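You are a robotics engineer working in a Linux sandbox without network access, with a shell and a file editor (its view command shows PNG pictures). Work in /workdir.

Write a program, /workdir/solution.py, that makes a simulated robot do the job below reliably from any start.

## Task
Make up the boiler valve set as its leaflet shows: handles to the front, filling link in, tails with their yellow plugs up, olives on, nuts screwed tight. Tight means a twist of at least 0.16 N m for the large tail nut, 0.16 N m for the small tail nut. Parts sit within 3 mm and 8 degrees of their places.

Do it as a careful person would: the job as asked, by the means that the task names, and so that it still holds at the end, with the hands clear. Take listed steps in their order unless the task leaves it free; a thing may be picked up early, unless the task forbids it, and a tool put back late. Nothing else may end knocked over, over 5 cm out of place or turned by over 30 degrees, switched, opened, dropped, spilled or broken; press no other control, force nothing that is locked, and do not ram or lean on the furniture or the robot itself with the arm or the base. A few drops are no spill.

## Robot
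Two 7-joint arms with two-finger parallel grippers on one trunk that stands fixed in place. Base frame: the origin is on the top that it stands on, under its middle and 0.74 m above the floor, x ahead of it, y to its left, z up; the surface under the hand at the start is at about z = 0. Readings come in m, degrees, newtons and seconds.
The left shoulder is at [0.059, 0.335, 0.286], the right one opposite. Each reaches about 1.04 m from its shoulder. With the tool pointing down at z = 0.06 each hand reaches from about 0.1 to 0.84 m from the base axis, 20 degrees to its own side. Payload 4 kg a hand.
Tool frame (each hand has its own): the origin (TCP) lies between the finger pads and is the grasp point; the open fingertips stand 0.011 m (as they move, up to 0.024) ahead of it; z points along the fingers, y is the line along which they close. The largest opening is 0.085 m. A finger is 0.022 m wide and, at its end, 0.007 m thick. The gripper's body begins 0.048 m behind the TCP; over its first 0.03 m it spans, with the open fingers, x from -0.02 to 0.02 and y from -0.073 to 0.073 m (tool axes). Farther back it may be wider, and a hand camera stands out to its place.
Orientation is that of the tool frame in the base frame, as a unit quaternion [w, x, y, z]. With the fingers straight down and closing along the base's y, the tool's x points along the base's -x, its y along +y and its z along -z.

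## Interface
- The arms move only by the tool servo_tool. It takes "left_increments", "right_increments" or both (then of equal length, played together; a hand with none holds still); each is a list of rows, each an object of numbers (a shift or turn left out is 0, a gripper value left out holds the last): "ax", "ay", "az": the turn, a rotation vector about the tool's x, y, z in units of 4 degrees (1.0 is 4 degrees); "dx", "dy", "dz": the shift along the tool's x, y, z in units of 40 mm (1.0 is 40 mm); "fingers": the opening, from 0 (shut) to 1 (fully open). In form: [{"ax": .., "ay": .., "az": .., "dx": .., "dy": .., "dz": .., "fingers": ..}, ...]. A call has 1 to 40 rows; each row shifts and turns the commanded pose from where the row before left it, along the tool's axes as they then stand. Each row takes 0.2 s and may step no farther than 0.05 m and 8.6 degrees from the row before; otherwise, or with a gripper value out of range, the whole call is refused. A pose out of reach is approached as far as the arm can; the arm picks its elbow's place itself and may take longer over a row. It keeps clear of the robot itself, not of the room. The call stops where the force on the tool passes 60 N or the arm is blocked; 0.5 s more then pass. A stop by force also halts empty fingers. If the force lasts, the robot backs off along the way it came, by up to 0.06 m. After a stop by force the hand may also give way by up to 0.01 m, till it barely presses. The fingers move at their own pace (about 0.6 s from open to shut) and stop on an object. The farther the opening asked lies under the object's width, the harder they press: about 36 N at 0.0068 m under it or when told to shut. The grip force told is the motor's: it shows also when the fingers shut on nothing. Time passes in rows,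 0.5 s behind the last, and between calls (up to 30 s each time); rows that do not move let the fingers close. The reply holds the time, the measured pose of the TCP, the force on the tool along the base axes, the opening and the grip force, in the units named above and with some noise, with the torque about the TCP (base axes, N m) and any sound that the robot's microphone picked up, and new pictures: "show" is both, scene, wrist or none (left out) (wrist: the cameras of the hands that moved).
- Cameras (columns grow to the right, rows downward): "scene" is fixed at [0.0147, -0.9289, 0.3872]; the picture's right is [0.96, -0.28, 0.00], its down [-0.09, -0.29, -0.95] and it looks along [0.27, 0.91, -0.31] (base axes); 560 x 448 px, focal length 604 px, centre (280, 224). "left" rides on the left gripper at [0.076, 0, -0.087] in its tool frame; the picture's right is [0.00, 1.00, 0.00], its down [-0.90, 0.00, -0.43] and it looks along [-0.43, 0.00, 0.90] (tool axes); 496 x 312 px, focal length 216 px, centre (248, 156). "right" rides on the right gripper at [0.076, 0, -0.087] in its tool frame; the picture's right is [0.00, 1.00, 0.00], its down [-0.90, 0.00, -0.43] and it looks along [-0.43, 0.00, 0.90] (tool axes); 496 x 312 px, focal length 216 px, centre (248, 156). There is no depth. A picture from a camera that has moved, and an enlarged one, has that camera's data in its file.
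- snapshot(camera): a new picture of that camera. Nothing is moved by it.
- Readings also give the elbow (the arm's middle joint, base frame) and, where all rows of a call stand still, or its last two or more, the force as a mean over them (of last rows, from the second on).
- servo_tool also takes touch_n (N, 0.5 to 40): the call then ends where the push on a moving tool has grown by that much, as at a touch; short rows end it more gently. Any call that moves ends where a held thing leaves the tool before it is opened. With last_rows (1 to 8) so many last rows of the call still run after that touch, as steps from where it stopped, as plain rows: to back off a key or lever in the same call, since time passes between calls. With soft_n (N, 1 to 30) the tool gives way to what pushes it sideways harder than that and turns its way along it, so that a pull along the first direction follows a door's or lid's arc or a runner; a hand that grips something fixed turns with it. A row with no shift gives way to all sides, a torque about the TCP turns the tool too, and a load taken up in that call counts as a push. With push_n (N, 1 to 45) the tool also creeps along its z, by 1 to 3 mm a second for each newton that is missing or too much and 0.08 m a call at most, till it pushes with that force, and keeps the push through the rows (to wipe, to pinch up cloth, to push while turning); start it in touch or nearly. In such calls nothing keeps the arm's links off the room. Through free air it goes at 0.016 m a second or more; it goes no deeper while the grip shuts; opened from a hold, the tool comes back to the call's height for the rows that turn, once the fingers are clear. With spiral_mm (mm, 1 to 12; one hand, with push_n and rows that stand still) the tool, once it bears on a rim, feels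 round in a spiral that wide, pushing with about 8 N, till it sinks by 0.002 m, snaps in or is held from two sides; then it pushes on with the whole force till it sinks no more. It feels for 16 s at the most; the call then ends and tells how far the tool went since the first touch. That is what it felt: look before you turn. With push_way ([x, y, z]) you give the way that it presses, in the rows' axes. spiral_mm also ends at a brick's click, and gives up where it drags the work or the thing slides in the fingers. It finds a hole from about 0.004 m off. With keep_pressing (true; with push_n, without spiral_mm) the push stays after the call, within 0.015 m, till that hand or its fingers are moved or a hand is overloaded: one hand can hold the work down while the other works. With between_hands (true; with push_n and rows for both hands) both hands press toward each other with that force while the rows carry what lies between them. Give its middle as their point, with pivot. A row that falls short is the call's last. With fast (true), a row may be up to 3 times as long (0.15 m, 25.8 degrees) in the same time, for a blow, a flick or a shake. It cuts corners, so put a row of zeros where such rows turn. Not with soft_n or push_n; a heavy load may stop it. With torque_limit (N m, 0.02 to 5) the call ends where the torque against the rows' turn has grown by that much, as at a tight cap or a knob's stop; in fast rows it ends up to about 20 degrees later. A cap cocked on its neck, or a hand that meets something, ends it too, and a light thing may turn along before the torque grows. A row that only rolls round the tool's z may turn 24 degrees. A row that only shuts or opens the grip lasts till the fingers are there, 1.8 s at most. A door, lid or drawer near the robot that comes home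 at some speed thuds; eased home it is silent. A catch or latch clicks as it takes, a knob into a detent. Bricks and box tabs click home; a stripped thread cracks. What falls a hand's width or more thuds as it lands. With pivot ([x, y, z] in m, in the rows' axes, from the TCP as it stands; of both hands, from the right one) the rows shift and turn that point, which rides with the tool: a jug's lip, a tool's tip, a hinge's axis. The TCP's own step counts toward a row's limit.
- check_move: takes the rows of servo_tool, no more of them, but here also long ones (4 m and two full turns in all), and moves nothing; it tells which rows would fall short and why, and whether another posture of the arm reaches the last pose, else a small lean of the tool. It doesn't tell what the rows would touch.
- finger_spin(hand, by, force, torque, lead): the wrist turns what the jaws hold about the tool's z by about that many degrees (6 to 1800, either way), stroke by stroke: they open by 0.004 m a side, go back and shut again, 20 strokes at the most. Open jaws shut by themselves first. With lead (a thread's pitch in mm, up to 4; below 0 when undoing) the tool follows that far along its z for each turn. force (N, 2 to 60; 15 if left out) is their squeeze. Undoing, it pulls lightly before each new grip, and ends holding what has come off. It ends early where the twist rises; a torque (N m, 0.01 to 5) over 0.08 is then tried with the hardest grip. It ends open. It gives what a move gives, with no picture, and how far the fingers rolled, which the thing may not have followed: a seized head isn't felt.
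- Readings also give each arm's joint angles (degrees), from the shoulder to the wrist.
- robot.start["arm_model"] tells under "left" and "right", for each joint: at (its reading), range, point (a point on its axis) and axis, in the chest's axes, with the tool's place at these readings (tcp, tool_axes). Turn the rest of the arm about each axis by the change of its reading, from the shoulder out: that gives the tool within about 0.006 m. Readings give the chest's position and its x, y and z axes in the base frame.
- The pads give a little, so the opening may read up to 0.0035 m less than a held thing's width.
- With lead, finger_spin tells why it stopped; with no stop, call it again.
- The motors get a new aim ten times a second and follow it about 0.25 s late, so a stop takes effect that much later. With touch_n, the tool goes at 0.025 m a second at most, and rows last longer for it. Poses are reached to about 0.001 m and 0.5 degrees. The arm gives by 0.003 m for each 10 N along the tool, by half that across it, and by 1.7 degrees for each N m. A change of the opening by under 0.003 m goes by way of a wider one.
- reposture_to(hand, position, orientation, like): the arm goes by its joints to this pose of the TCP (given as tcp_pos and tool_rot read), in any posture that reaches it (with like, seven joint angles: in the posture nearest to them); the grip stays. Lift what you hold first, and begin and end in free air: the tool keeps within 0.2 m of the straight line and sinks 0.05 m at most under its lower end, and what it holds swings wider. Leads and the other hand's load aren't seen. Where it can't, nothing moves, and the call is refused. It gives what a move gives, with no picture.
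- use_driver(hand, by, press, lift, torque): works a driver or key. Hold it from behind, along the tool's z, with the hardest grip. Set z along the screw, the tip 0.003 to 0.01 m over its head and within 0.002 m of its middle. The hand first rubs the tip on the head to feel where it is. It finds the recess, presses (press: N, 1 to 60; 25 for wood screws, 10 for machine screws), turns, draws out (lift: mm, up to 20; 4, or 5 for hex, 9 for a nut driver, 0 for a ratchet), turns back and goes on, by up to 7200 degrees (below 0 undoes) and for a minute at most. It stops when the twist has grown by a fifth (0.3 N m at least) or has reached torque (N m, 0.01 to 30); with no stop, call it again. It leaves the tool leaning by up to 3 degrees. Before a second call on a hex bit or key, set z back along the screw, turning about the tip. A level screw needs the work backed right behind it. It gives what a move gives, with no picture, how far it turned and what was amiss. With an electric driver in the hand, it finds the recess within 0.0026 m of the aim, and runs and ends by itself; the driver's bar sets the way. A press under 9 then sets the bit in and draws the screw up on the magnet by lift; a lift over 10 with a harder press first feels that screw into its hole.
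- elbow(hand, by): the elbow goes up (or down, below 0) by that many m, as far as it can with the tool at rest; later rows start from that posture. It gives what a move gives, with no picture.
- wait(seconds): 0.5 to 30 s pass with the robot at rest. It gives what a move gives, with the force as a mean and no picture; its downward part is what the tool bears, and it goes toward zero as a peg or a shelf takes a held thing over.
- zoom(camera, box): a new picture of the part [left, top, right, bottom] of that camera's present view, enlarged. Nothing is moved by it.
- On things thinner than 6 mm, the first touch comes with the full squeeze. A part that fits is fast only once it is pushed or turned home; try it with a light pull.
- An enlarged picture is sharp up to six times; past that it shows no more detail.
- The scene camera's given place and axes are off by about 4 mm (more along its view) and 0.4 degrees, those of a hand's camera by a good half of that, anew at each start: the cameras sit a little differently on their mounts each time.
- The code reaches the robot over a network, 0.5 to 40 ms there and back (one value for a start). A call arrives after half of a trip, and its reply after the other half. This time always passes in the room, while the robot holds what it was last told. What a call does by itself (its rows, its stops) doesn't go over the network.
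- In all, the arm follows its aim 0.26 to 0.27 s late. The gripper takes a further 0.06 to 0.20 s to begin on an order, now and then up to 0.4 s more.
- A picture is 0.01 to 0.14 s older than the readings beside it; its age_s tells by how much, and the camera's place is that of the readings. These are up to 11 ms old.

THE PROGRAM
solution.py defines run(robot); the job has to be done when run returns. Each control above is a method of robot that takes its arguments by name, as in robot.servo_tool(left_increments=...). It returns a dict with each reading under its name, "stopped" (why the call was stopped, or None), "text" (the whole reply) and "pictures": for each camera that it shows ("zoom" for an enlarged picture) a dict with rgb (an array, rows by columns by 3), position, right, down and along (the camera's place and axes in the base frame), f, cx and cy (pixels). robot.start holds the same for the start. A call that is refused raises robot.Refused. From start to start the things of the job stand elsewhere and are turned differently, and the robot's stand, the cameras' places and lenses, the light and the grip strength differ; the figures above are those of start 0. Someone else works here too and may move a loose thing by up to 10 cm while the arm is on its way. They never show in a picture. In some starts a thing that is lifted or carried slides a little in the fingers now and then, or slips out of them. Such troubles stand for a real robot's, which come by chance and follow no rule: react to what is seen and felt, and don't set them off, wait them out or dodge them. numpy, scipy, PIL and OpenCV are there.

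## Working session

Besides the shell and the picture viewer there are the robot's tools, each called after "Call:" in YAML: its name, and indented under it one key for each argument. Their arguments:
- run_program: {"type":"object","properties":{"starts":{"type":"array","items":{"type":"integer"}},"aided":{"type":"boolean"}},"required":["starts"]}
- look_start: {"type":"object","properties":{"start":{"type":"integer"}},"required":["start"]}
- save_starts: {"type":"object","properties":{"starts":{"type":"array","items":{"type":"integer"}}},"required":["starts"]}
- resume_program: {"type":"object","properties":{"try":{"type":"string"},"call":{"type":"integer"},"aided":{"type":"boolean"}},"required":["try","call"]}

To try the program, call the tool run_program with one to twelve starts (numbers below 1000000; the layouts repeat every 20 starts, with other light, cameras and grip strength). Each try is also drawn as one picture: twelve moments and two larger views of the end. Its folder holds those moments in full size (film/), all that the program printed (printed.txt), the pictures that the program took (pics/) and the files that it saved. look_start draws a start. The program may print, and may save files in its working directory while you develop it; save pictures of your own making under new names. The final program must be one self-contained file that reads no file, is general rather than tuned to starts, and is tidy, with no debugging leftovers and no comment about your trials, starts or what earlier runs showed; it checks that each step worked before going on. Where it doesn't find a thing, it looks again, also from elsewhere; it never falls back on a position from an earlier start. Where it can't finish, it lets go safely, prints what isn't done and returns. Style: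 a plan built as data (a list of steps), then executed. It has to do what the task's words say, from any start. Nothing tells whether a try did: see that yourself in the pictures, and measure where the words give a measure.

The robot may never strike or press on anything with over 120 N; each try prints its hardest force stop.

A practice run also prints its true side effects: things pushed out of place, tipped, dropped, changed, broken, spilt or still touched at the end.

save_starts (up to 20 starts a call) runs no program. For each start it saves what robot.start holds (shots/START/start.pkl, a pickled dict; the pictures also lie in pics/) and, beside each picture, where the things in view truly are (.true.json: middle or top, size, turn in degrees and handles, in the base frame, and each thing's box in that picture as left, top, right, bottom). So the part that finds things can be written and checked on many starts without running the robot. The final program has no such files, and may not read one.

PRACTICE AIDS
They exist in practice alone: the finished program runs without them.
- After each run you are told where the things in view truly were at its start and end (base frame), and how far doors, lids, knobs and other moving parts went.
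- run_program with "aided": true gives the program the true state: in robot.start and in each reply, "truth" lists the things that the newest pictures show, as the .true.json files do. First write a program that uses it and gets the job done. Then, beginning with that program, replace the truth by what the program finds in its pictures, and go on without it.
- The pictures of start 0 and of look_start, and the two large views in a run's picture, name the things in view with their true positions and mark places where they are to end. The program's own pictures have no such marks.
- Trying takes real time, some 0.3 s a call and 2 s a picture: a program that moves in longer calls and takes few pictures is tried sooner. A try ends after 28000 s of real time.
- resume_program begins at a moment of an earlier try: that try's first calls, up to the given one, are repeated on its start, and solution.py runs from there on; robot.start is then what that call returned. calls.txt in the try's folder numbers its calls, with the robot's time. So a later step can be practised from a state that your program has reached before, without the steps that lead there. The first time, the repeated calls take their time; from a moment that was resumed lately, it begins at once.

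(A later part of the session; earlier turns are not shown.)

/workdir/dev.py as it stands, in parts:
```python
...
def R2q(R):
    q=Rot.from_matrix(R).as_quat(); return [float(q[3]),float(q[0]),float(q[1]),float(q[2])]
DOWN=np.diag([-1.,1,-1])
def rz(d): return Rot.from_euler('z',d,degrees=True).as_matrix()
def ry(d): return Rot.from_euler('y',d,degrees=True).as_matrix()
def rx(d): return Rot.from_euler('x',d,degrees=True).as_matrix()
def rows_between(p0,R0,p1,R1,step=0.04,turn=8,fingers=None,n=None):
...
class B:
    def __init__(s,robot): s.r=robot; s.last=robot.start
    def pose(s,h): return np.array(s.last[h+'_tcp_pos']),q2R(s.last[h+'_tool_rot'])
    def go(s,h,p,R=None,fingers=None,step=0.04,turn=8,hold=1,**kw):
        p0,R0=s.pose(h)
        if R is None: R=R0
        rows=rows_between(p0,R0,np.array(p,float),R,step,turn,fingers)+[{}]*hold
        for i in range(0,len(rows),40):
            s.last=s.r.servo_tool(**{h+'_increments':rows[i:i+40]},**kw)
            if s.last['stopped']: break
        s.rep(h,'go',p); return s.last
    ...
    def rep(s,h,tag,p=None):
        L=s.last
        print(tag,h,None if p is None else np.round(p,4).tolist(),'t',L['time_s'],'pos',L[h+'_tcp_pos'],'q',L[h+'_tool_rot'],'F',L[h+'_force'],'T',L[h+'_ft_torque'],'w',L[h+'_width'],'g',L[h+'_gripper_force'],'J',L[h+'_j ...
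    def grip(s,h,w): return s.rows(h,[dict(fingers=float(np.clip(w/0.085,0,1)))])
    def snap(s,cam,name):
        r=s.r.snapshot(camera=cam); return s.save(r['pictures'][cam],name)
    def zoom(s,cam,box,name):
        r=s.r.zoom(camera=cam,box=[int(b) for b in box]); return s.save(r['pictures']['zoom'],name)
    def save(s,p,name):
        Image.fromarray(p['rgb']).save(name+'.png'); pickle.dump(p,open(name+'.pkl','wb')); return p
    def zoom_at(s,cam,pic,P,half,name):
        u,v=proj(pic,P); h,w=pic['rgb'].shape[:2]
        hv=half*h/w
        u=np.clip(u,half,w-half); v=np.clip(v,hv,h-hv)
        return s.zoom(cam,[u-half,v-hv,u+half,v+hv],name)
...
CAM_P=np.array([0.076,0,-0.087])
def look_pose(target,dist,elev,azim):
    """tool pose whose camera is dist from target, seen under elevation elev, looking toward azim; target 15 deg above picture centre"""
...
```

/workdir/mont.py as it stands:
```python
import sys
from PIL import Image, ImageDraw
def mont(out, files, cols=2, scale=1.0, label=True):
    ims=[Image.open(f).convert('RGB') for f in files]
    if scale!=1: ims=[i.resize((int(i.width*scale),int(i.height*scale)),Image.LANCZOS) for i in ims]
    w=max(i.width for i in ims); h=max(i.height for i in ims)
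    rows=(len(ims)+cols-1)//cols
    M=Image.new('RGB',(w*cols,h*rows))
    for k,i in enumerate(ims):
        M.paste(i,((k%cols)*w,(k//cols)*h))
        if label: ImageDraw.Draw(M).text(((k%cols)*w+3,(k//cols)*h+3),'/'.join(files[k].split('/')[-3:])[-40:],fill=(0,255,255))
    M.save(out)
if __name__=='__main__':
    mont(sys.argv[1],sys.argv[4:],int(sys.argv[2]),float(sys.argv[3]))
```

View /workdir/tmp/m.png

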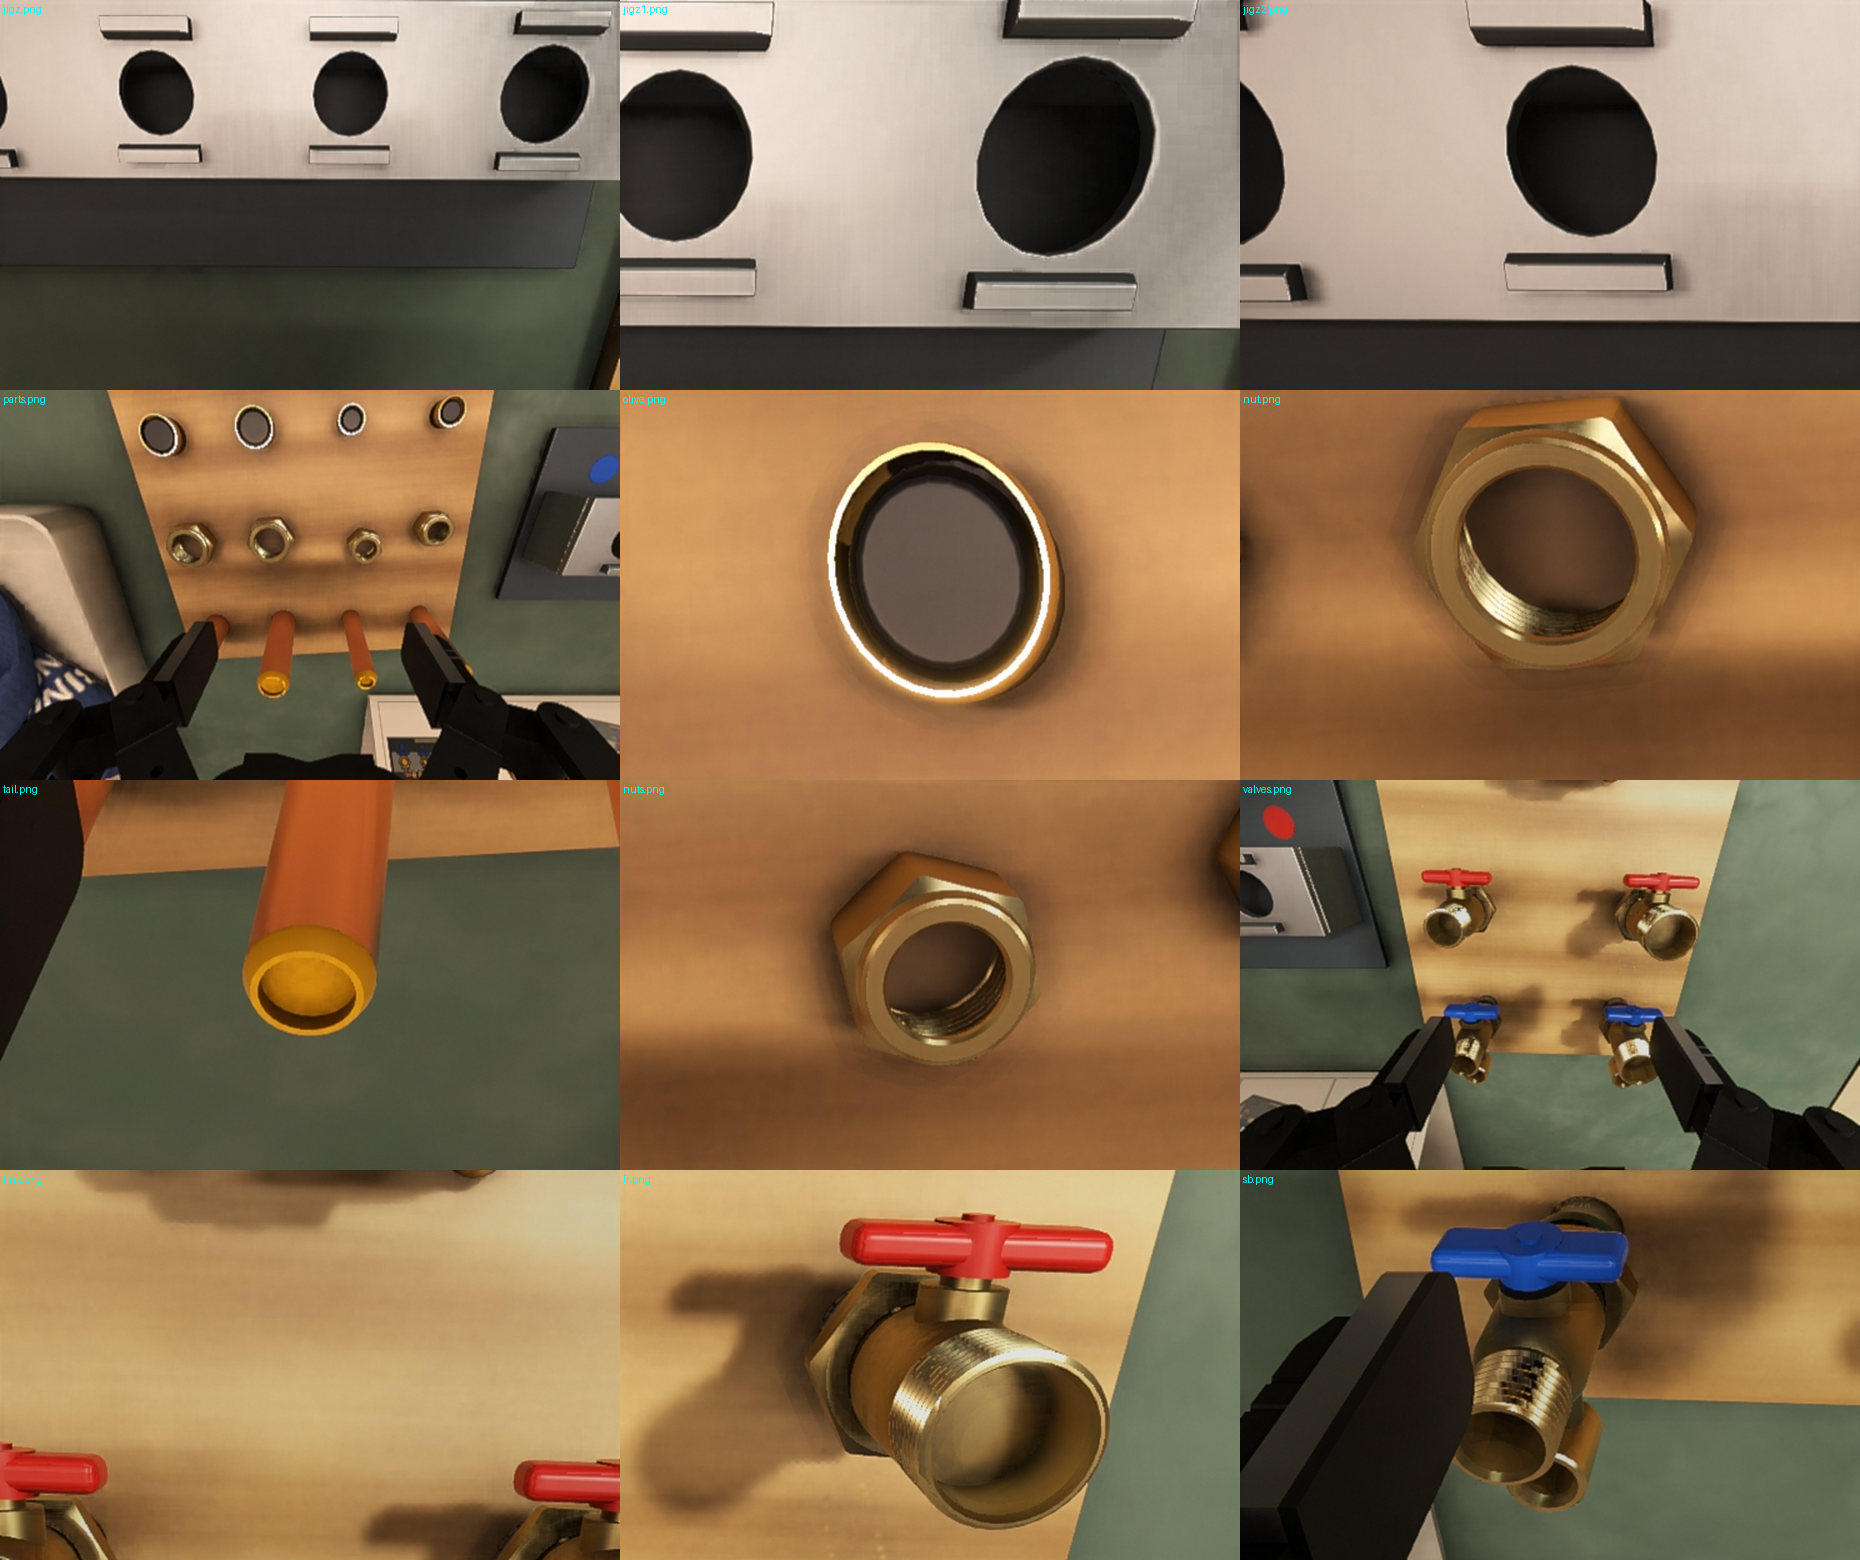

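```bash
cd /workdir; cat > solution.py <<'EOF'
import sys; sys.path.insert(0,'/workdir')
from dev import *
def run(robot):
    b=B(robot)
    T={t['name']:t for t in robot.start['truth']}
    # side views with the left hand, looking along -y from the left side
    for name,tag in (('large red-handled valve','lr'),('large blue-handled valve','lb'),('filling link','link')):
        c=np.array(T[name]['centre'])
        p,R=look_pose(c,0.27,17,-90 if tag!='link' else -60)
        print(p)
        b.go('left',p+[0,0,0.1],R); b.go('left',p,R)
        pic=b.snap('left',tag+'_s'); b.zoom_at('left',pic,c,70,tag+'_sz')
    b.go('left',[0.3,0.3,0.3],DOWN)
    c=np.array(T['filling link']['centre'])
    p,R=look_pose(c,0.17,50,0); b.go('left',p,R)
    pic=b.snap('left','link_t'); b.zoom_at('left',pic,c,75,'link_tz')
    for name,tag in (('large tail olive','ol'),('large tail nut','nut')):
        c=np.array(T[name]['centre'])
        p,R=look_pose(c,0.25,20,90)
        print(p)
        b.go('right',p+[0,0,0.12],R); b.go('right',p,R)
        pic=b.snap('right',tag+'_s'); b.zoom_at('right',pic,c,42,tag+'_sz')
EOF
```

```text
(no output)
```

Call:
run_program:
  starts: [0]
  aided: true

```text
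start 0: the program ran to its end; ended at 21 s after 24 calls; force stops 0; side effects: none; picture: runs/005_start0/film.png
truly, at the start (base frame, m): large red-handled valve middle [0.294, 0.33, 0.049], turned -92.0 degrees; large plugged copper tail middle [0.378, -0.426, 0.051], turned -86.0 degrees; large tail olive middle [0.223, -0.438, 0.028], turned -86.0 degrees; small red-handled valve middle [0.29, 0.215, 0.049], turned -92.0 degrees; small plugged copper tail middle [0.364, -0.241, 0.051], turned -86.0 degrees; small tail olive middle [0.209, -0.252, 0.029], turned -86.0 degrees; small blue-handled valve middle [0.394, 0.212, 0.049], turned -92.0 degrees; small plugged copper tail middle [0.369, -0.302, 0.051], turned -86.0 degrees; small tail olive middle [0.214, -0.314, 0.029], turned -86.0 degrees; large blue-handled valve middle [0.397, 0.327, 0.049], turned -92.0 degrees; large plugged copper tail middle [0.373, -0.364, 0.051], turned -86.0 degrees; large tail olive middle [0.219, -0.376, 0.028], turned -86.0 degrees; filling link middle [0.212, 0.273, 0.029], turned -92.0 degrees; large tail nut middle [0.298, -0.432, 0.026], turned -86.0 degrees; small tail nut middle [0.284, -0.247, 0.026], turned -86.0 degrees; small tail nut middle [0.298, -0.298, 0.026], turned 77.0 degrees
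truly, at the end (base frame, m): large red-handled valve middle [0.294, 0.33, 0.049], turned -92.0 degrees; large plugged copper tail middle [0.378, -0.426, 0.051], turned -86.0 degrees; large tail olive middle [0.223, -0.438, 0.028], turned -86.0 degrees; small red-handled valve middle [0.29, 0.215, 0.049], turned -92.0 degrees; small plugged copper tail middle [0.364, -0.241, 0.051], turned -86.0 degrees; small tail olive middle [0.209, -0.252, 0.029], turned -86.0 degrees; small blue-handled valve middle [0.394, 0.212, 0.049], turned -92.0 degrees; small plugged copper tail middle [0.369, -0.302, 0.051], turned -86.0 degrees; small tail olive middle [0.214, -0.314, 0.029], turned -86.0 degrees; large blue-handled valve middle [0.397, 0.327, 0.049], turned -92.0 degrees; large plugged copper tail middle [0.373, -0.364, 0.051], turned -86.0 degrees; filling link middle [0.212, 0.273, 0.029], turned -92.0 degrees; small tail nut middle [0.284, -0.247, 0.026], turned -86.0 degrees; small tail nut middle [0.298, -0.298, 0.026], turned 77.0 degrees; large tail nut middle [0.293, -0.37, 0.026], turned -86.0 degrees; tail board middle [0.291, -0.339, 0.016], turned -86.0 degrees
0.0, -0.01, -0.01] w 0.085 g 0.1 J [-52.5, 37.9, 13.5, 97.5, -29.0, 106.4, -14.1]  
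go left [0.294, 0.4759, 0.1552] t 4.9 pos [0.2946, 0.4755, 0.1555] q [0.367, 0.604, 0.605, -0.366] F [0.0, 0.7, 0.7] T [0.0, -0.03, 0.0] w 0.085 g 0.0 J [-52.9, 48.6, 12.7, 100.1, -30.0, 94.8, -7.6]  
[0.397      0.47293945 0.15518105]
go left [0.397, 0.4729, 0.2552] t 6.7 pos [0.397, 0.4713, 0.2548] q [0.365, 0.607, 0.604, -0.367] F [0.8, 0.1, 0.6] T [-0.03, -0.02, -0.01] w 0.085 g 0.0 J [-44.7, 43.3, 10.7, 85.2, -38.4, 108.3, -25.8]  
go left [0.397, 0.4729, 0.1552] t 8.1 pos [0.3965, 0.4743, 0.1551] q [0.369, 0.602, 0.605, -0.368] F [0.7, -1.2, -1.3] T [0.02, 0.03, -0.02] w 0.085 g 0.1 J [-45.5, 53.2, 10.2, 87.6, -38.4, 99.0, -18.4]  
[0.13903028 0.39938727 0.13518105]
go left [0.139, 0.3994, 0.2352] t 10.3 pos [0.1463, 0.4017, 0.2314] q [0.448, 0.435, 0.737, -0.259] F [0.7, 0.1, -0.6] T [-0.03, 0.03, -0.05] w 0.085 g 0.1 J [-77.4, 28.0, 28.7, 130.6, -20.3, 89.3, 5.3]  
go left [0.139, 0.3994, 0.1352] t 11.0 pos [0.1447, 0.4014, 0.2117] q [0.447, 0.437, 0.735, -0.261] F [-0.1, 0.1, 0.3] T [0.01, -0.01, -0.01] w 0.085 g 0.0 J [-78.1, 31.7, 28.1, 131.3, -21.1, 86.0, 7.6]  
go left [0.3, 0.3, 0.3] t 12.0 pos [0.1533, 0.3961, 0.2162] q [0.426, 0.417, 0.763, -0.252] F [-0.3, -0.2, -0.4] T [-0.01, 0.01, -0.01] w 0.085 g 0.1 J [-75.8, 27.2, 29.8, 133.5, -22.1, 84.7, 2.8]  
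go left [0.2117, 0.273, 0.1209] t 12.8 pos [0.1533, 0.3961, 0.2163] q [0.426, 0.417, 0.762, -0.252] F [-0.1, -0.3, -0.2] T [0.0, -0.01, -0.02] w 0.085 g 0.1 J [-75.9, 27.3, 29.8, 133.5, -22.1, 84.8, 2.9]  
[ 0.219      -0.4973885   0.13483301]
go right [0.219, -0.4974, 0.2548] t 18.5 pos [0.2489, -0.404, 0.2573] q [0.299, -0.522, 0.741, 0.299] F [0.1, 0.3, 0.5] T [0.02, 0.0, 0.03] w 0.0853 g 0.1 J [106.0, -108.7, 12.5, 119.8, 33.8, 114.6, 175.3]  
go right [0.219, -0.4974, 0.1348] t 19.2 pos [0.2485, -0.4051, 0.2564] q [0.299, -0.522, 0.741, 0.299] F [-0.4, 0.5, 0.3] T [0.01, -0.01, 0.0] w 0.0853 g 0.0 J [105.9, -108.8, 12.5, 119.7, 33.8, 114.9, 175.4]  
[ 0.298      -0.5533885   0.13283301]
go right [0.298, -0.5534, 0.2528] t 20.2 pos [0.2485, -0.4051, 0.2565] q [0.298, -0.522, 0.742, 0.298] F [-0.8, 0.0, 0.0] T [0.01, -0.02, -0.01] w 0.0853 g 0.1 J [105.9, -108.8, 12.5, 119.7, 33.8, 114.9, 175.4]  
go right [0.298, -0.5534, 0.1328] t 21.0 pos [0.2485, -0.4051, 0.2564] q [0.298, -0.522, 0.742, 0.298] F [0.2, 1.7, -0.3] T [0.03, 0.01, -0.01] w 0.0853 g 0.1 J [105.9, -108.8, 12.5, 119.7, 33.8, 114.9, 175.4]
```

```bash
cd /workdir/runs/005_start0; python3 - <<'EOF'
from PIL import Image
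import sys; sys.path.insert(0,'/workdir')
for n in ['lr_sz','lb_sz']:
    Image.open(n+'.png').rotate(180).save(n+'r.png')
from mont import mont
mont('/workdir/tmp/m.png',['lr_szr.png','lb_szr.png'],2,2)
EOF
```

```text
(no output)
```

View /workdir/tmp/m.png

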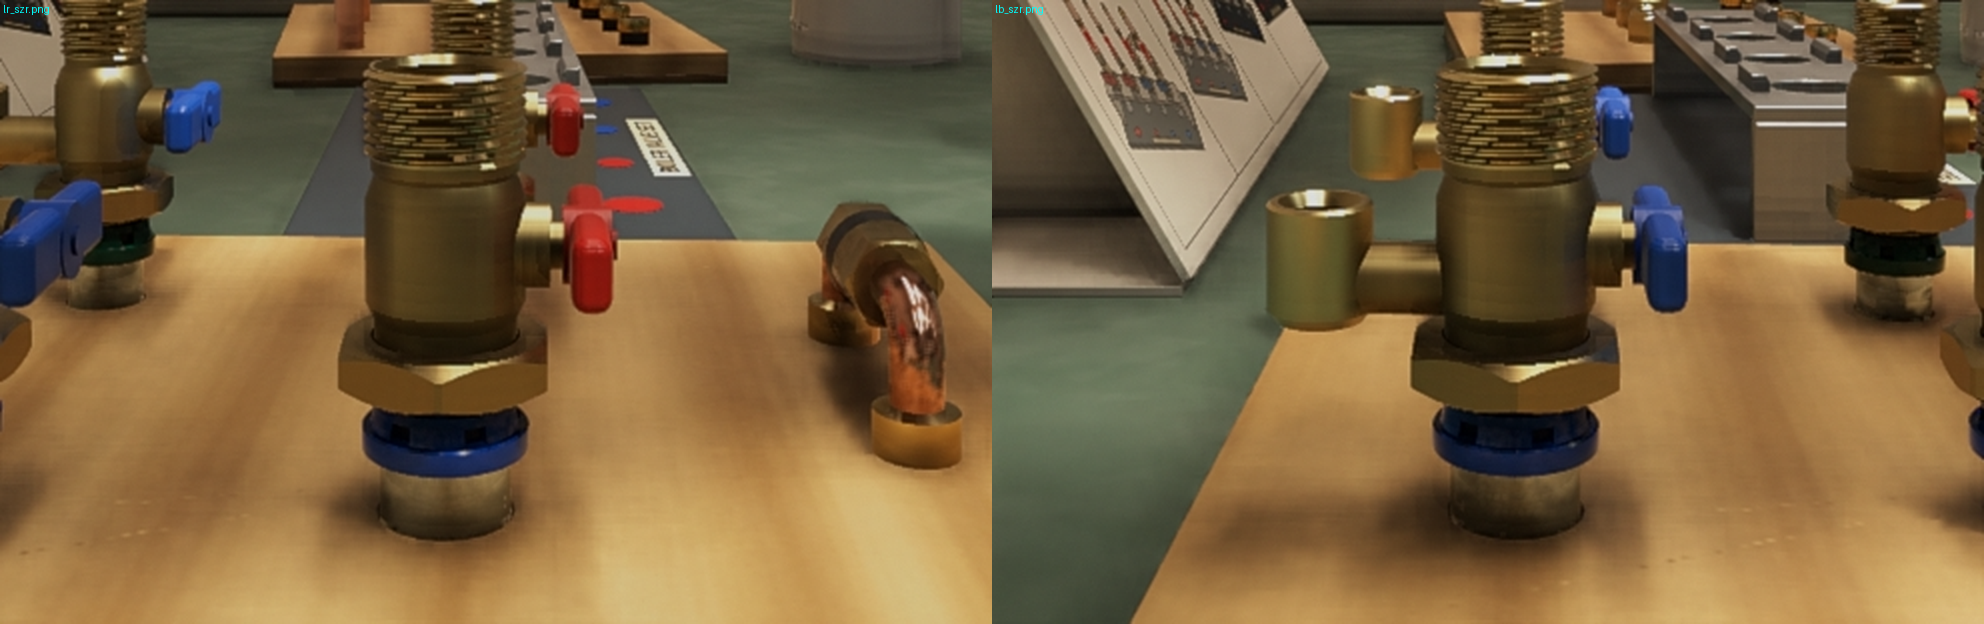

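```bash
cd /workdir; cat >> dev.py <<'EOF'
class Kin:
    def __init__(s,m,chest):
        s.at=np.array(m['at']); s.rng=np.array(m['range']); s.pt=np.array(m['point'])+chest; s.ax=np.array(m['axis']); s.ax/=np.linalg.norm(s.ax,axis=1)[:,None]
        s.tcp=np.array(m['tcp'])+chest; s.R=np.array(m['tool_axes']).T
    def fk(s,q):
        p=s.tcp.copy();R=s.R.copy()
        for i in range(6,-1,-1):
            M=Rot.from_rotvec(s.ax[i]*np.radians(q[i]-s.at[i])).as_matrix()
            p=s.pt[i]+M@(p-s.pt[i]);R=M@R
        return p,R
    def ik(s,p,R,q0):
        from scipy.optimize import least_squares
        def f(q):
            a,b=s.fk(q); return np.r_[(a-p)*1000,np.degrees(Rot.from_matrix(b@R.T).as_rotvec())*5,q[2]*0.2]
        r=least_squares(f,np.clip(q0,s.rng[:,0]+1,s.rng[:,1]-1),bounds=(s.rng[:,0],s.rng[:,1])); return r.x,np.linalg.norm(r.fun[:6])
EOF
python3 - <<'EOF'
import sys; sys.path.insert(0,'/workdir')
from dev import *
np.set_printoptions(precision=1,suppress=True)
d=pickle.load(open('shots/0/start.pkl','rb'))
for h,sg in (('right',-1),('left',1)):
    K=Kin(d['arm_model'][h],np.array(d['chest position']))
    for P in ([0.3,0,0.12],[0.3,0.12,0.12],[0.3,-0.12,0.12],[0.18,sg*0.35,0.045],[0.23,sg*0.17,0.045],[0.23,sg*0.55,0.045],[0.45,sg*0.45,0.08]):
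        for yaw in (180,90):
            q,e=K.ik(np.array(P),rz(yaw)@DOWN,np.array([0,20,0,100,0,60,0.])); print(h,P,yaw,q,round(e,2))
for i in range(20):
    T=json.load(open(f'shots/{i}/pics/000_right.true.json'))['things']+json.load(open(f'shots/{i}/pics/000_left.true.json'))['things']+json.load(open(f'shots/{i}/pics/000_scene.true.json'))['things']
    print(i,{(t['name'][:12],)+tuple(t['foot_top_z']) for t in T if 'link' in t['name']},[(t['name'],t['centre'],t['size'],t['yaw'],t['foot_top_z']) for t in T if 'jig' in t['name'] or 'board' in t['name'] or 'leaf' in t['name']][:1])
EOF
cat > solution.py <<'EOF'
import sys; sys.path.insert(0,'/workdir')
from dev import *
def run(robot):
    b=B(robot); h='right'
    K=Kin(robot.start['arm_model'][h],np.array(robot.start['chest position']))
    R=rz(180)@DOWN; P=np.array([0.28,-0.05,0.25])
    q,e=K.ik(P,R,np.array([0,20,0,100,0,60,0.]))
    b.last=robot.reposture_to(hand=h,position=P.tolist(),orientation=R2q(R),like=q.tolist()); b.rep(h,'repost',P)
    def w(t=0.5): b.last=robot.wait(seconds=t); print('   wait',b.last['time_s'],b.last[h+'_tcp_pos'],b.last[h+'_tool_rot'])
    def rows(r): b.last=robot.servo_tool(right_increments=r); print('   rows',r[0],len(r),b.last['time_s'],b.last[h+'_tcp_pos'],b.last[h+'_tool_rot'])
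    w();w()
    b.go(h,[0.28,-0.05,0.15],R,hold=0);w();w();w(2)
    for k in range(3): rows([{}])
    for k in range(6): rows([dict(dx=0.0002/0.04)])
    for k in range(6): rows([dict(dx=-0.0002/0.04)])
    for k in range(4): rows([dict(dy=0.0005/0.04)])
    for k in range(4): rows([dict(dy=-0.0005/0.04)])
    for k in range(3): rows([dict(dz=0.001/0.04)])
    for P in ([0.2,-0.35,0.15],[0.3,0.1,0.2],[0.23,-0.17,0.15],[0.23,-0.55,0.15],[0.3,-0.1,0.2]):
        b.go(h,P,R); 
        for k in range(2):
            p0,R0=b.pose(h); rows(rows_between(p0,R0,np.array(P),R))
    R=rz(90)@DOWN
    for P in ([0.2,-0.35,0.15],[0.3,0.1,0.2],[0.23,-0.17,0.15],[0.23,-0.55,0.15],[0.3,-0.1,0.2]):
        b.go(h,P,R)
EOF
```

```text
right [0.3, 0, 0.12] 180 [ 53.8  27.4  -0.  109.6   0.   43.  -53.8] 0.0
right [0.3, 0, 0.12] 90 [  53.8   27.4    0.   109.6    0.    43.  -143.8] 0.0
right [0.3, 0.12, 0.12] 180 [ 61.8  37.9  -0.   89.    0.   53.2 -61.8] 0.0
right [0.3, 0.12, 0.12] 90 [  61.8   37.9    0.    89.     0.    53.2 -151.8] 0.0
right [0.3, -0.12, 0.12] 180 [ 40.9  18.7  -0.  125.5   0.   35.8 -40.9] 0.0
right [0.3, -0.12, 0.12] 90 [  41.    18.7    0.   125.5    0.    35.8 -131. ] 0.0
right [0.18, -0.35, 0.045] 180 [-55.6  42.  -66.9 145.   57.2  43.1 -59.9] 69.6
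right [0.18, -0.35, 0.045] 90 [ -55.6   42.   -67.   145.    57.2   43.2 -149.9] 69.63
right [0.23, -0.17, 0.045] 180 [ 42.9  25.8  -0.  145.    0.    9.2 -43. ] 0.0
right [0.23, -0.17, 0.045] 90 [  43.    25.8   -0.   145.     0.     9.2 -133. ] 0.0
right [0.23, -0.55, 0.045] 180 [-52.6  27.8  -0.  137.1   0.   15.1  52.6] 0.0
right [0.23, -0.55, 0.045] 90 [-52.6  27.8   0.  137.1   0.   15.1 -37.4] 0.0
right [0.45, -0.45, 0.08] 180 [-17.3  31.9   0.  111.9   0.   36.2  17.3] 0.0
right [0.45, -0.45, 0.08] 90 [-17.3  31.9   0.  111.9   0.   36.2 -72.7] 0.0
left [0.3, 0, 0.12] 180 [ 53.8  27.4  -0.  109.6  -0.   43.  -53.8] 0.0
left [0.3, 0, 0.12] 90 [ 53.8  27.4  -0.  109.6  -0.   43.   36.2] 0.0
left [0.3, 0.12, 0.12] 180 [ 41.   18.7  -0.  125.5  -0.   35.8 -41. ] 0.0
left [0.3, 0.12, 0.12] 90 [ 41.   18.7  -0.  125.5  -0.   35.8  49. ] 0.0
left [0.3, -0.12, 0.12] 180 [ 61.8  37.9  -0.   89.   -0.   53.2 -61.8] 0.0
left [0.3, -0.12, 0.12] 90 [61.8 37.9 -0.  89.  -0.  53.2 28.2] 0.0
left [0.18, 0.35, 0.045] 180 [-55.7  42.  -67.  145.   57.2  43.2 -59.9] 69.63
left [0.18, 0.35, 0.045] 90 [-55.7  42.  -67.  145.   57.2  43.2  30.1] 69.64
left [0.23, 0.17, 0.045] 180 [ 42.9  25.7  -0.  145.   -0.    9.3 -42.9] 0.0
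left [0.23, 0.17, 0.045] 90 [ 42.9  25.7  -0.  145.   -0.    9.3  47.1] 0.0
left [0.23, 0.55, 0.045] 180 [-52.6  27.8   0.  137.1  -0.   15.1  52.6] 0.0
left [0.23, 0.55, 0.045] 90 [-52.6  27.8  -0.  137.1  -0.   15.1 142.6] 0.0
left [0.45, 0.45, 0.08] 180 [-17.3  31.9   0.  111.9  -0.   36.2  17.3] 0.0
left [0.45, 0.45, 0.08] 90 [-17.3  31.9  -0.  111.9  -0.   36.2 107.3] 0.0
0 {('filling link', 0.006, 0.052)} []
1 {('filling link', 0.006, 0.052)} []
2 {('filling link', 0.006, 0.052)} []
3 {('filling link', 0.006, 0.052)} []
4 {('filling link', 0.006, 0.052)} []
5 {('filling link', 0.006, 0.052)} []
6 {('filling link', 0.006, 0.052)} []
7 {('filling link', 0.006, 0.052)} []
8 {('filling link', 0.006, 0.052)} []
9 {('filling link', 0.006, 0.052)} []
10 {('filling link', 0.006, 0.052)} [('valve set leaflet', [0.57, -0.022, 0.133], [0.42, 0.193, 0.265], -90.0, [0.0, 0.265])]
11 {('filling link', 0.006, 0.052)} [('valve set leaflet', [0.559, 0.103, 0.133], [0.42, 0.193, 0.265], -89.0, [0.0, 0.265])]
12 {('filling link', 0.006, 0.052)} []
13 {('filling link', 0.006, 0.052)} []
14 {('filling link', 0.006, 0.052)} []
15 {('filling link', 0.006, 0.052)} []
16 {('filling link', 0.006, 0.052)} [('valve jig', [0.335, -0.07, 0.028], [0.29, 0.14, 0.056], -90.0, [0.0, 0.056])]
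17 {('filling link', 0.006, 0.052)} []
18 {('filling link', 0.006, 0.052)} []
19 {('filling link', 0.006, 0.052)} [('valve set leaflet', [0.533, -0.089, 0.133], [0.42, 0.193, 0.265], -85.0, [0.0, 0.265])]
```

Call:
run_program:
  starts: [0]
  aided: true

```text
start 0: the program ran to its end; ended at 77 s after 53 calls; force stops 0; side effects: none; picture: runs/006_start0/film.png
truly, at the start (base frame, m): large red-handled valve middle [0.294, 0.33, 0.049], turned -92.0 degrees; large plugged copper tail middle [0.378, -0.426, 0.051], turned -86.0 degrees; large tail olive middle [0.223, -0.438, 0.028], turned -86.0 degrees; small red-handled valve middle [0.29, 0.215, 0.049], turned -92.0 degrees; small plugged copper tail middle [0.364, -0.241, 0.051], turned -86.0 degrees; small tail olive middle [0.209, -0.252, 0.029], turned -86.0 degrees; small blue-handled valve middle [0.394, 0.212, 0.049], turned -92.0 degrees; small plugged copper tail middle [0.369, -0.302, 0.051], turned -86.0 degrees; small tail olive middle [0.214, -0.314, 0.029], turned -86.0 degrees; large blue-handled valve middle [0.397, 0.327, 0.049], turned -92.0 degrees; large plugged copper tail middle [0.373, -0.364, 0.051], turned -86.0 degrees; large tail olive middle [0.219, -0.376, 0.028], turned -86.0 degrees; filling link middle [0.212, 0.273, 0.029], turned -92.0 degrees; large tail nut middle [0.298, -0.432, 0.026], turned -86.0 degrees; small tail nut middle [0.284, -0.247, 0.026], turned -86.0 degrees; small tail nut middle [0.298, -0.298, 0.026], turned 77.0 degrees
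truly, at the end (base frame, m): large red-handled valve middle [0.294, 0.33, 0.049], turned -92.0 degrees; large plugged copper tail middle [0.378, -0.426, 0.051], turned -86.0 degrees; large tail olive middle [0.223, -0.438, 0.028], turned -86.0 degrees; small red-handled valve middle [0.29, 0.215, 0.049], turned -92.0 degrees; small plugged copper tail middle [0.364, -0.241, 0.051], turned -86.0 degrees; small tail olive middle [0.209, -0.252, 0.029], turned -86.0 degrees; small blue-handled valve middle [0.394, 0.212, 0.049], turned -92.0 degrees; small plugged copper tail middle [0.369, -0.302, 0.051], turned -86.0 degrees; small tail olive middle [0.214, -0.314, 0.029], turned -86.0 degrees; large blue-handled valve middle [0.397, 0.327, 0.049], turned -92.0 degrees; large plugged copper tail middle [0.373, -0.364, 0.051], turned -86.0 degrees; large tail olive middle [0.219, -0.376, 0.028], turned -86.0 degrees; filling link middle [0.212, 0.273, 0.029], turned -92.0 degrees; large tail nut middle [0.298, -0.432, 0.026], turned -86.0 degrees; small tail nut middle [0.284, -0.247, 0.026], turned -86.0 degrees; small tail nut middle [0.298, -0.298, 0.026], turned 77.0 degrees
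985000014866, 'dz': 0.007499999999999868, 'ax': 0.0, 'ay': 0.0, 'az': 0.028647880207252053} 1 52.9 [0.2301, -0.1703, 0.1503] [0.0, 1.0, 0.001, 0.0]
go right [0.23, -0.55, 0.15] t 55.9 pos [0.2287, -0.5507, 0.1499] q [-0.001, 1.0, 0.001, 0.001] F [-0.2, 0.0, 0.2] T [-0.02, -0.01, -0.01] w 0.0853 g 0.0 J [-110.0, 49.4, -94.9, 128.0, 53.8, 69.5, -13.0]  
   rows {'dx': 0.03253983988048095, 'dy': -0.017439860180417533, 'dz': -0.0024000202999388282, 'ax': -0.028647861108702974, 'ay': -0.028647861108702974, 'az': 0.028647861108704726} 1 56.7 [0.2309, -0.5503, 0.1498] [0.0, 1.0, 0.001, 0.0]
   rows {'dx': -0.022484955015044588, 'dy': -0.007544984955014217, 'dz': -0.005000000000000143, 'ax': 0.0, 'ay': 0.0, 'az': 0.028647880207252053} 1 57.5 [0.2301, -0.5497, 0.1496] [0.001, 1.0, -0.004, 0.0]
go right [0.3, -0.1, 0.2] t 60.7 pos [0.2993, -0.0987, 0.199] q [0.001, 1.0, 0.0, -0.003] F [-0.1, -1.0, 0.6] T [-0.03, -0.02, 0.0] w 0.0853 g 0.1 J [-5.8, 24.1, -65.6, 114.1, 25.5, 58.4, -71.9]  
   rows {'dx': 0.017349881501184453, 'dy': 0.03255003949960525, 'dz': -0.025039499605003974, 'ax': 0.028647794264148266, 'ay': 0.08594338279244478, 'az': 1.754167483881446e-15} 1 61.4 [0.3002, -0.1005, 0.2007] [-0.004, 1.0, 0.0, 0.002]
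   rows {'dx': -0.005070158596828899, 'dy': -0.012359682806343888, 'dz': 0.017579298414031178, 'ax': -0.114590795091605, 'ay': -0.057295397545802484, 'az': 1.7541670451681934e-15} 1 62.2 [0.3004, -0.1006, 0.2008] [0.001, 1.0, 0.0, 0.001]
go right [0.2, -0.35, 0.15] t 65.0 pos [0.2115, -0.3215, 0.1568] q [0.002, 0.769, -0.639, -0.002] F [-0.6, 0.1, 0.4] T [0.04, 0.02, -0.01] w 0.0853 g 0.1 J [-57.2, -10.7, -49.3, 145.0, -11.8, 42.9, -62.3]  
go right [0.3, 0.1, 0.2] t 68.0 pos [0.2988, 0.1006, 0.1983] q [-0.003, -0.706, 0.708, -0.001] F [0.3, 0.1, -0.1] T [0.01, -0.01, 0.02] w 0.0853 g 0.0 J [-85.4, -45.6, -112.0, 84.8, -42.3, 78.5, -114.3]  
go right [0.23, -0.17, 0.15] t 70.4 pos [0.2319, -0.1702, 0.1489] q [0.001, -0.707, 0.708, -0.001] F [-0.4, -0.1, -0.1] T [-0.02, 0.01, -0.02] w 0.0853 g 0.1 J [-73.0, -23.0, -93.7, 134.9, -31.6, 47.8, -88.8]  
go right [0.23, -0.55, 0.15] t 73.2 pos [0.2308, -0.5506, 0.1494] q [0.003, -0.706, 0.708, 0.001] F [-0.1, 0.7, 0.8] T [0.02, 0.02, 0.0] w 0.0853 g 0.1 J [-92.9, 16.5, -48.0, 128.2, 17.8, 42.1, -57.4]  
go right [0.3, -0.1, 0.2] t 76.5 pos [0.2984, -0.0996, 0.1975] q [0.002, 0.709, -0.705, 0.0] F [-0.9, -0.7, -0.3] T [0.09, -0.01, -0.01] w 0.0853 g 0.0 J [-86.0, -24.1, -108.9, 114.7, -26.4, 60.0, -100.3]
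```

```bash
cd /workdir/runs/006_start0; sed -E "s/([0-9]\.[0-9]{3})[0-9]{3,}(e-[0-9]+)?/\1/g; s/'a[xyz]': [-0-9.]+,? ?//g; s/ F \[.*g 0\.[0-9]//" printed.txt | head -42 | cut -c1-200
```

```text
repost right [0.28, -0.05, 0.25] t 10.1 pos [0.2798, -0.0494, 0.2504] q [-0.001, 1.0, 0.001, 0.0] J [51.3, 10.2, -0.4, 106.3, -0.1, 63.4, -51.5]  
   wait 11.1 [0.2799, -0.0494, 0.2502] [-0.001, 1.0, 0.001, 0.0]
   wait 12.2 [0.2799, -0.0494, 0.2503] [-0.001, 1.0, 0.001, 0.0]
go right [0.28, -0.05, 0.15] t 13.3 pos [0.2794, -0.0508, 0.1488] q [-0.001, 1.0, 0.001, -0.001] J [50.9, 18.9, -0.8, 116.9, 0.2, 44.2, -51.6]  
   wait 14.4 [0.2792, -0.0508, 0.1491] [-0.001, 1.0, 0.002, 0.0]
   wait 15.4 [0.2792, -0.0508, 0.149] [-0.001, 1.0, 0.002, 0.0]
   wait 17.9 [0.2792, -0.0508, 0.1491] [-0.001, 1.0, 0.001, 0.0]
   rows {} 1 18.7 [0.2791, -0.0508, 0.149] [-0.001, 1.0, 0.002, 0.0]
   rows {} 1 19.4 [0.2792, -0.0508, 0.1491] [-0.001, 1.0, 0.002, 0.0]
   rows {} 1 20.2 [0.2792, -0.0508, 0.1491] [-0.001, 1.0, 0.001, 0.0]
   rows {'dx': 0.005} 1 21.0 [0.2801, -0.051, 0.1493] [-0.001, 1.0, 0.001, 0.0]
   rows {'dx': 0.005} 1 21.7 [0.28, -0.051, 0.1492] [-0.001, 1.0, 0.001, 0.0]
   rows {'dx': 0.005} 1 22.5 [0.28, -0.051, 0.1492] [-0.001, 1.0, 0.001, 0.0]
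   rows {'dx': 0.005} 1 23.2 [0.28, -0.051, 0.1492] [-0.001, 1.0, 0.001, 0.0]
   rows {'dx': 0.005} 1 24.0 [0.2811, -0.0507, 0.1491] [-0.001, 1.0, 0.001, -0.001]
   rows {'dx': 0.005} 1 24.8 [0.2805, -0.0508, 0.1494] [-0.001, 1.0, 0.001, 0.0]
   rows {'dx': -0.005} 1 25.5 [0.2805, -0.0508, 0.1493] [-0.001, 1.0, 0.001, 0.0]
   rows {'dx': -0.005} 1 26.3 [0.2805, -0.0508, 0.1493] [-0.001, 1.0, 0.001, 0.0]
   rows {'dx': -0.005} 1 27.0 [0.2805, -0.0507, 0.1502] [-0.002, 1.0, 0.001, 0.0]
   rows {'dx': -0.005} 1 27.8 [0.2805, -0.0508, 0.1501] [-0.001, 1.0, 0.001, 0.0]
   rows {'dx': -0.005} 1 28.6 [0.2804, -0.0508, 0.1501] [-0.001, 1.0, 0.001, 0.0]
   rows {'dx': -0.005} 1 29.3 [0.2805, -0.0508, 0.1501] [-0.001, 1.0, 0.001, 0.0]
   rows {'dy': 0.0125} 1 30.1 [0.2805, -0.0516, 0.1492] [-0.001, 1.0, 0.001, 0.0]
   rows {'dy': 0.0125} 1 30.8 [0.2805, -0.0515, 0.1492] [-0.001, 1.0, 0.001, 0.0]
   rows {'dy': 0.0125} 1 31.6 [0.28, -0.0526, 0.1503] [-0.001, 1.0, 0.001, 0.0]
   rows {'dy': 0.0125} 1 32.4 [0.28, -0.0526, 0.1502] [-0.001, 1.0, 0.001, 0.0]
   rows {'dy': -0.0125} 1 33.1 [0.28, -0.0526, 0.1502] [-0.001, 1.0, 0.001, 0.0]
   rows {'dy': -0.0125} 1 33.9 [0.2801, -0.0516, 0.15] [-0.001, 1.0, 0.002, 0.0]
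   rows {'dy': -0.0125} 1 34.6 [0.2801, -0.0516, 0.15] [-0.001, 1.0, 0.001, 0.0]
   rows {'dy': -0.0125} 1 35.4 [0.2795, -0.0503, 0.1502] [-0.001, 1.0, 0.002, 0.0]
   rows {'dz': 0.025} 1 36.2 [0.2794, -0.0504, 0.1489] [-0.001, 1.0, 0.001, -0.001]
   rows {'dz': 0.025} 1 36.9 [0.2798, -0.0514, 0.1475] [-0.001, 1.0, 0.001, -0.001]
   rows {'dz': 0.025} 1 37.7 [0.2796, -0.0513, 0.1468] [-0.001, 1.0, 0.001, 0.0]
go right [0.2, -0.35, 0.15] t 42.7 pos [0.2129, -0.3023, 0.1517] q [0.002, 1.0, -0.003, -0.004] J [-77.0, 23.8, -106.7, 144.9, 31.6, 47.4, -54.2]  
   rows {'dx': -0.157, 'dy': 0.597, 'dz': 0.024, } 2 43.5 [0.2127, -0.3078, 0.1529] [0.001, 1.0, -0.003, -0.004]
   rows {'dx': -0.155, 'dy': 0.528, 'dz': 0.038, } 2 44.2 [0.2115, -0.3134, 0.153] [0.002, 1.0, -0.003, -0.004]
go right [0.3, 0.1, 0.2] t 47.5 pos [0.2998, 0.1004, 0.1998] q [0.002, 1.0, 0.001, -0.002] J [31.0, 40.9, -53.0, 84.7, 33.3, 71.4, -87.9]  
   rows {'dx': 0.004, 'dy': 0.010, 'dz': -0.004, } 1 48.3 [0.2997, 0.1, 0.2001] [-0.003, 1.0, 0.002, -0.001]
   rows {'dx': 0.007, 'dy': 4.496, 'dz': 0.002, } 1 49.0 [0.2998, 0.1003, 0.2002] [0.002, 1.0, 0.001, 0.003]
go right [0.23, -0.17, 0.15] t 51.4 pos [0.2278, -0.1695, 0.1491] q [0.0, 1.0, -0.003, 0.0] J [-16.5, 16.3, -70.4, 135.1, 23.4, 41.7, -71.4]  
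   rows {'dx': 0.055, 'dy': 0.012, 'dz': -0.022, } 1 52.1 [0.23, -0.1703, 0.1503] [0.0, 1.0, 0.001, 0.0]
   rows {'dx': 1.499, 'dy': -0.007, 'dz': 0.007, } 1 52.9 [0.2301, -0.1703, 0.1503] [0.0, 1.0, 0.001, 0.0]
```

```bash
cd /workdir; cat >> dev.py <<'EOF'
def snapx(b,h,name,box=None):
    r=b.r.snapshot(camera=h) if box is None else b.r.zoom(camera=h,box=[int(v) for v in box])
    p=dict(r['pictures'][h if box is None else 'zoom']); p['tcp'],p['R']=b.pose(h); return b.save(p,name)
def yaw_to(b,h,p,y0,y1,**kw):
    n=int(np.ceil(abs(y1-y0)/90)) or 1
    p0,_=b.pose(h)
    for i in range(1,n+1): b.go(h,p0+(np.array(p)-p0)*i/n,rz(y0+(y1-y0)*i/n)@DOWN,**kw)
EOF
cat > solution.py <<'EOF'
import sys; sys.path.insert(0,'/workdir')
from dev import *
def run(robot):
    b=B(robot); C=np.array([0.297,-0.018,0]); k=0
    def views(h,y,ys):
        nonlocal k
        for yy in ys:
            for z,off in ((0.14,0.05),(0.2,0.0)):
                R=rz(yy)@DOWN; p=C+[0,0,z]-R@np.array([off,0,0])*0.6
                yaw_to(b,h,p,y,yy); y=yy
                snapx(b,h,f'cal_{h}_{k:02d}'); k+=1
        return y
    y=views('right',360,[360,315,270,180,135,90])
    for t in (25,-20):
        b.go('right',C+[0,0,0.14],ry(t)@rz(180)@DOWN); snapx(b,'right',f'cal_right_{k:02d}'); k+=1
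    b.go('right',[0.35,-0.3,0.25],rz(180)@DOWN)
    yaw_to(b,'left',[0.38,0.3,0.25],360,180)
    y=views('left',180,[270,180,90,45,0])
    yaw_to(b,'left',[0.38,0.12,0.25],0,90)
    # the right camera looks at the left gripper
    c=np.array([0.38,0.12,0.29])
    p,R=look_pose(c,0.26,0,90); print(p)
    b.go('right',[0.36,-0.1,0.3],rz(270)@DOWN)
    Rr=rx(50)@rz(270)@DOWN
    b.go('right',np.array([0.38,-0.14,0.29])-Rr@CAM_P,Rr)
    b.go('left',[0.38,0.12,0.25],rz(90)@DOWN)
    for w in (0.085,0.042,0.032,0.024,0.015):
        b.grip('left',w); p=snapx(b,'right',f'grip_{int(w*1000)}',[148,10,348,150]); pickle.dump(b.pose('left'),open(f'gp_{int(w*1000)}.pkl','wb'))
        snapx(b,'left',f'own_{int(w*1000)}')
    b.go('left',[0.38,0.12,0.25],rz(180)@DOWN)
    p=snapx(b,'right','grip_side',[148,10,348,150]); pickle.dump(b.pose('left'),open(f'gp_side.pkl','wb'))
EOF
```

```text
(no output)
```

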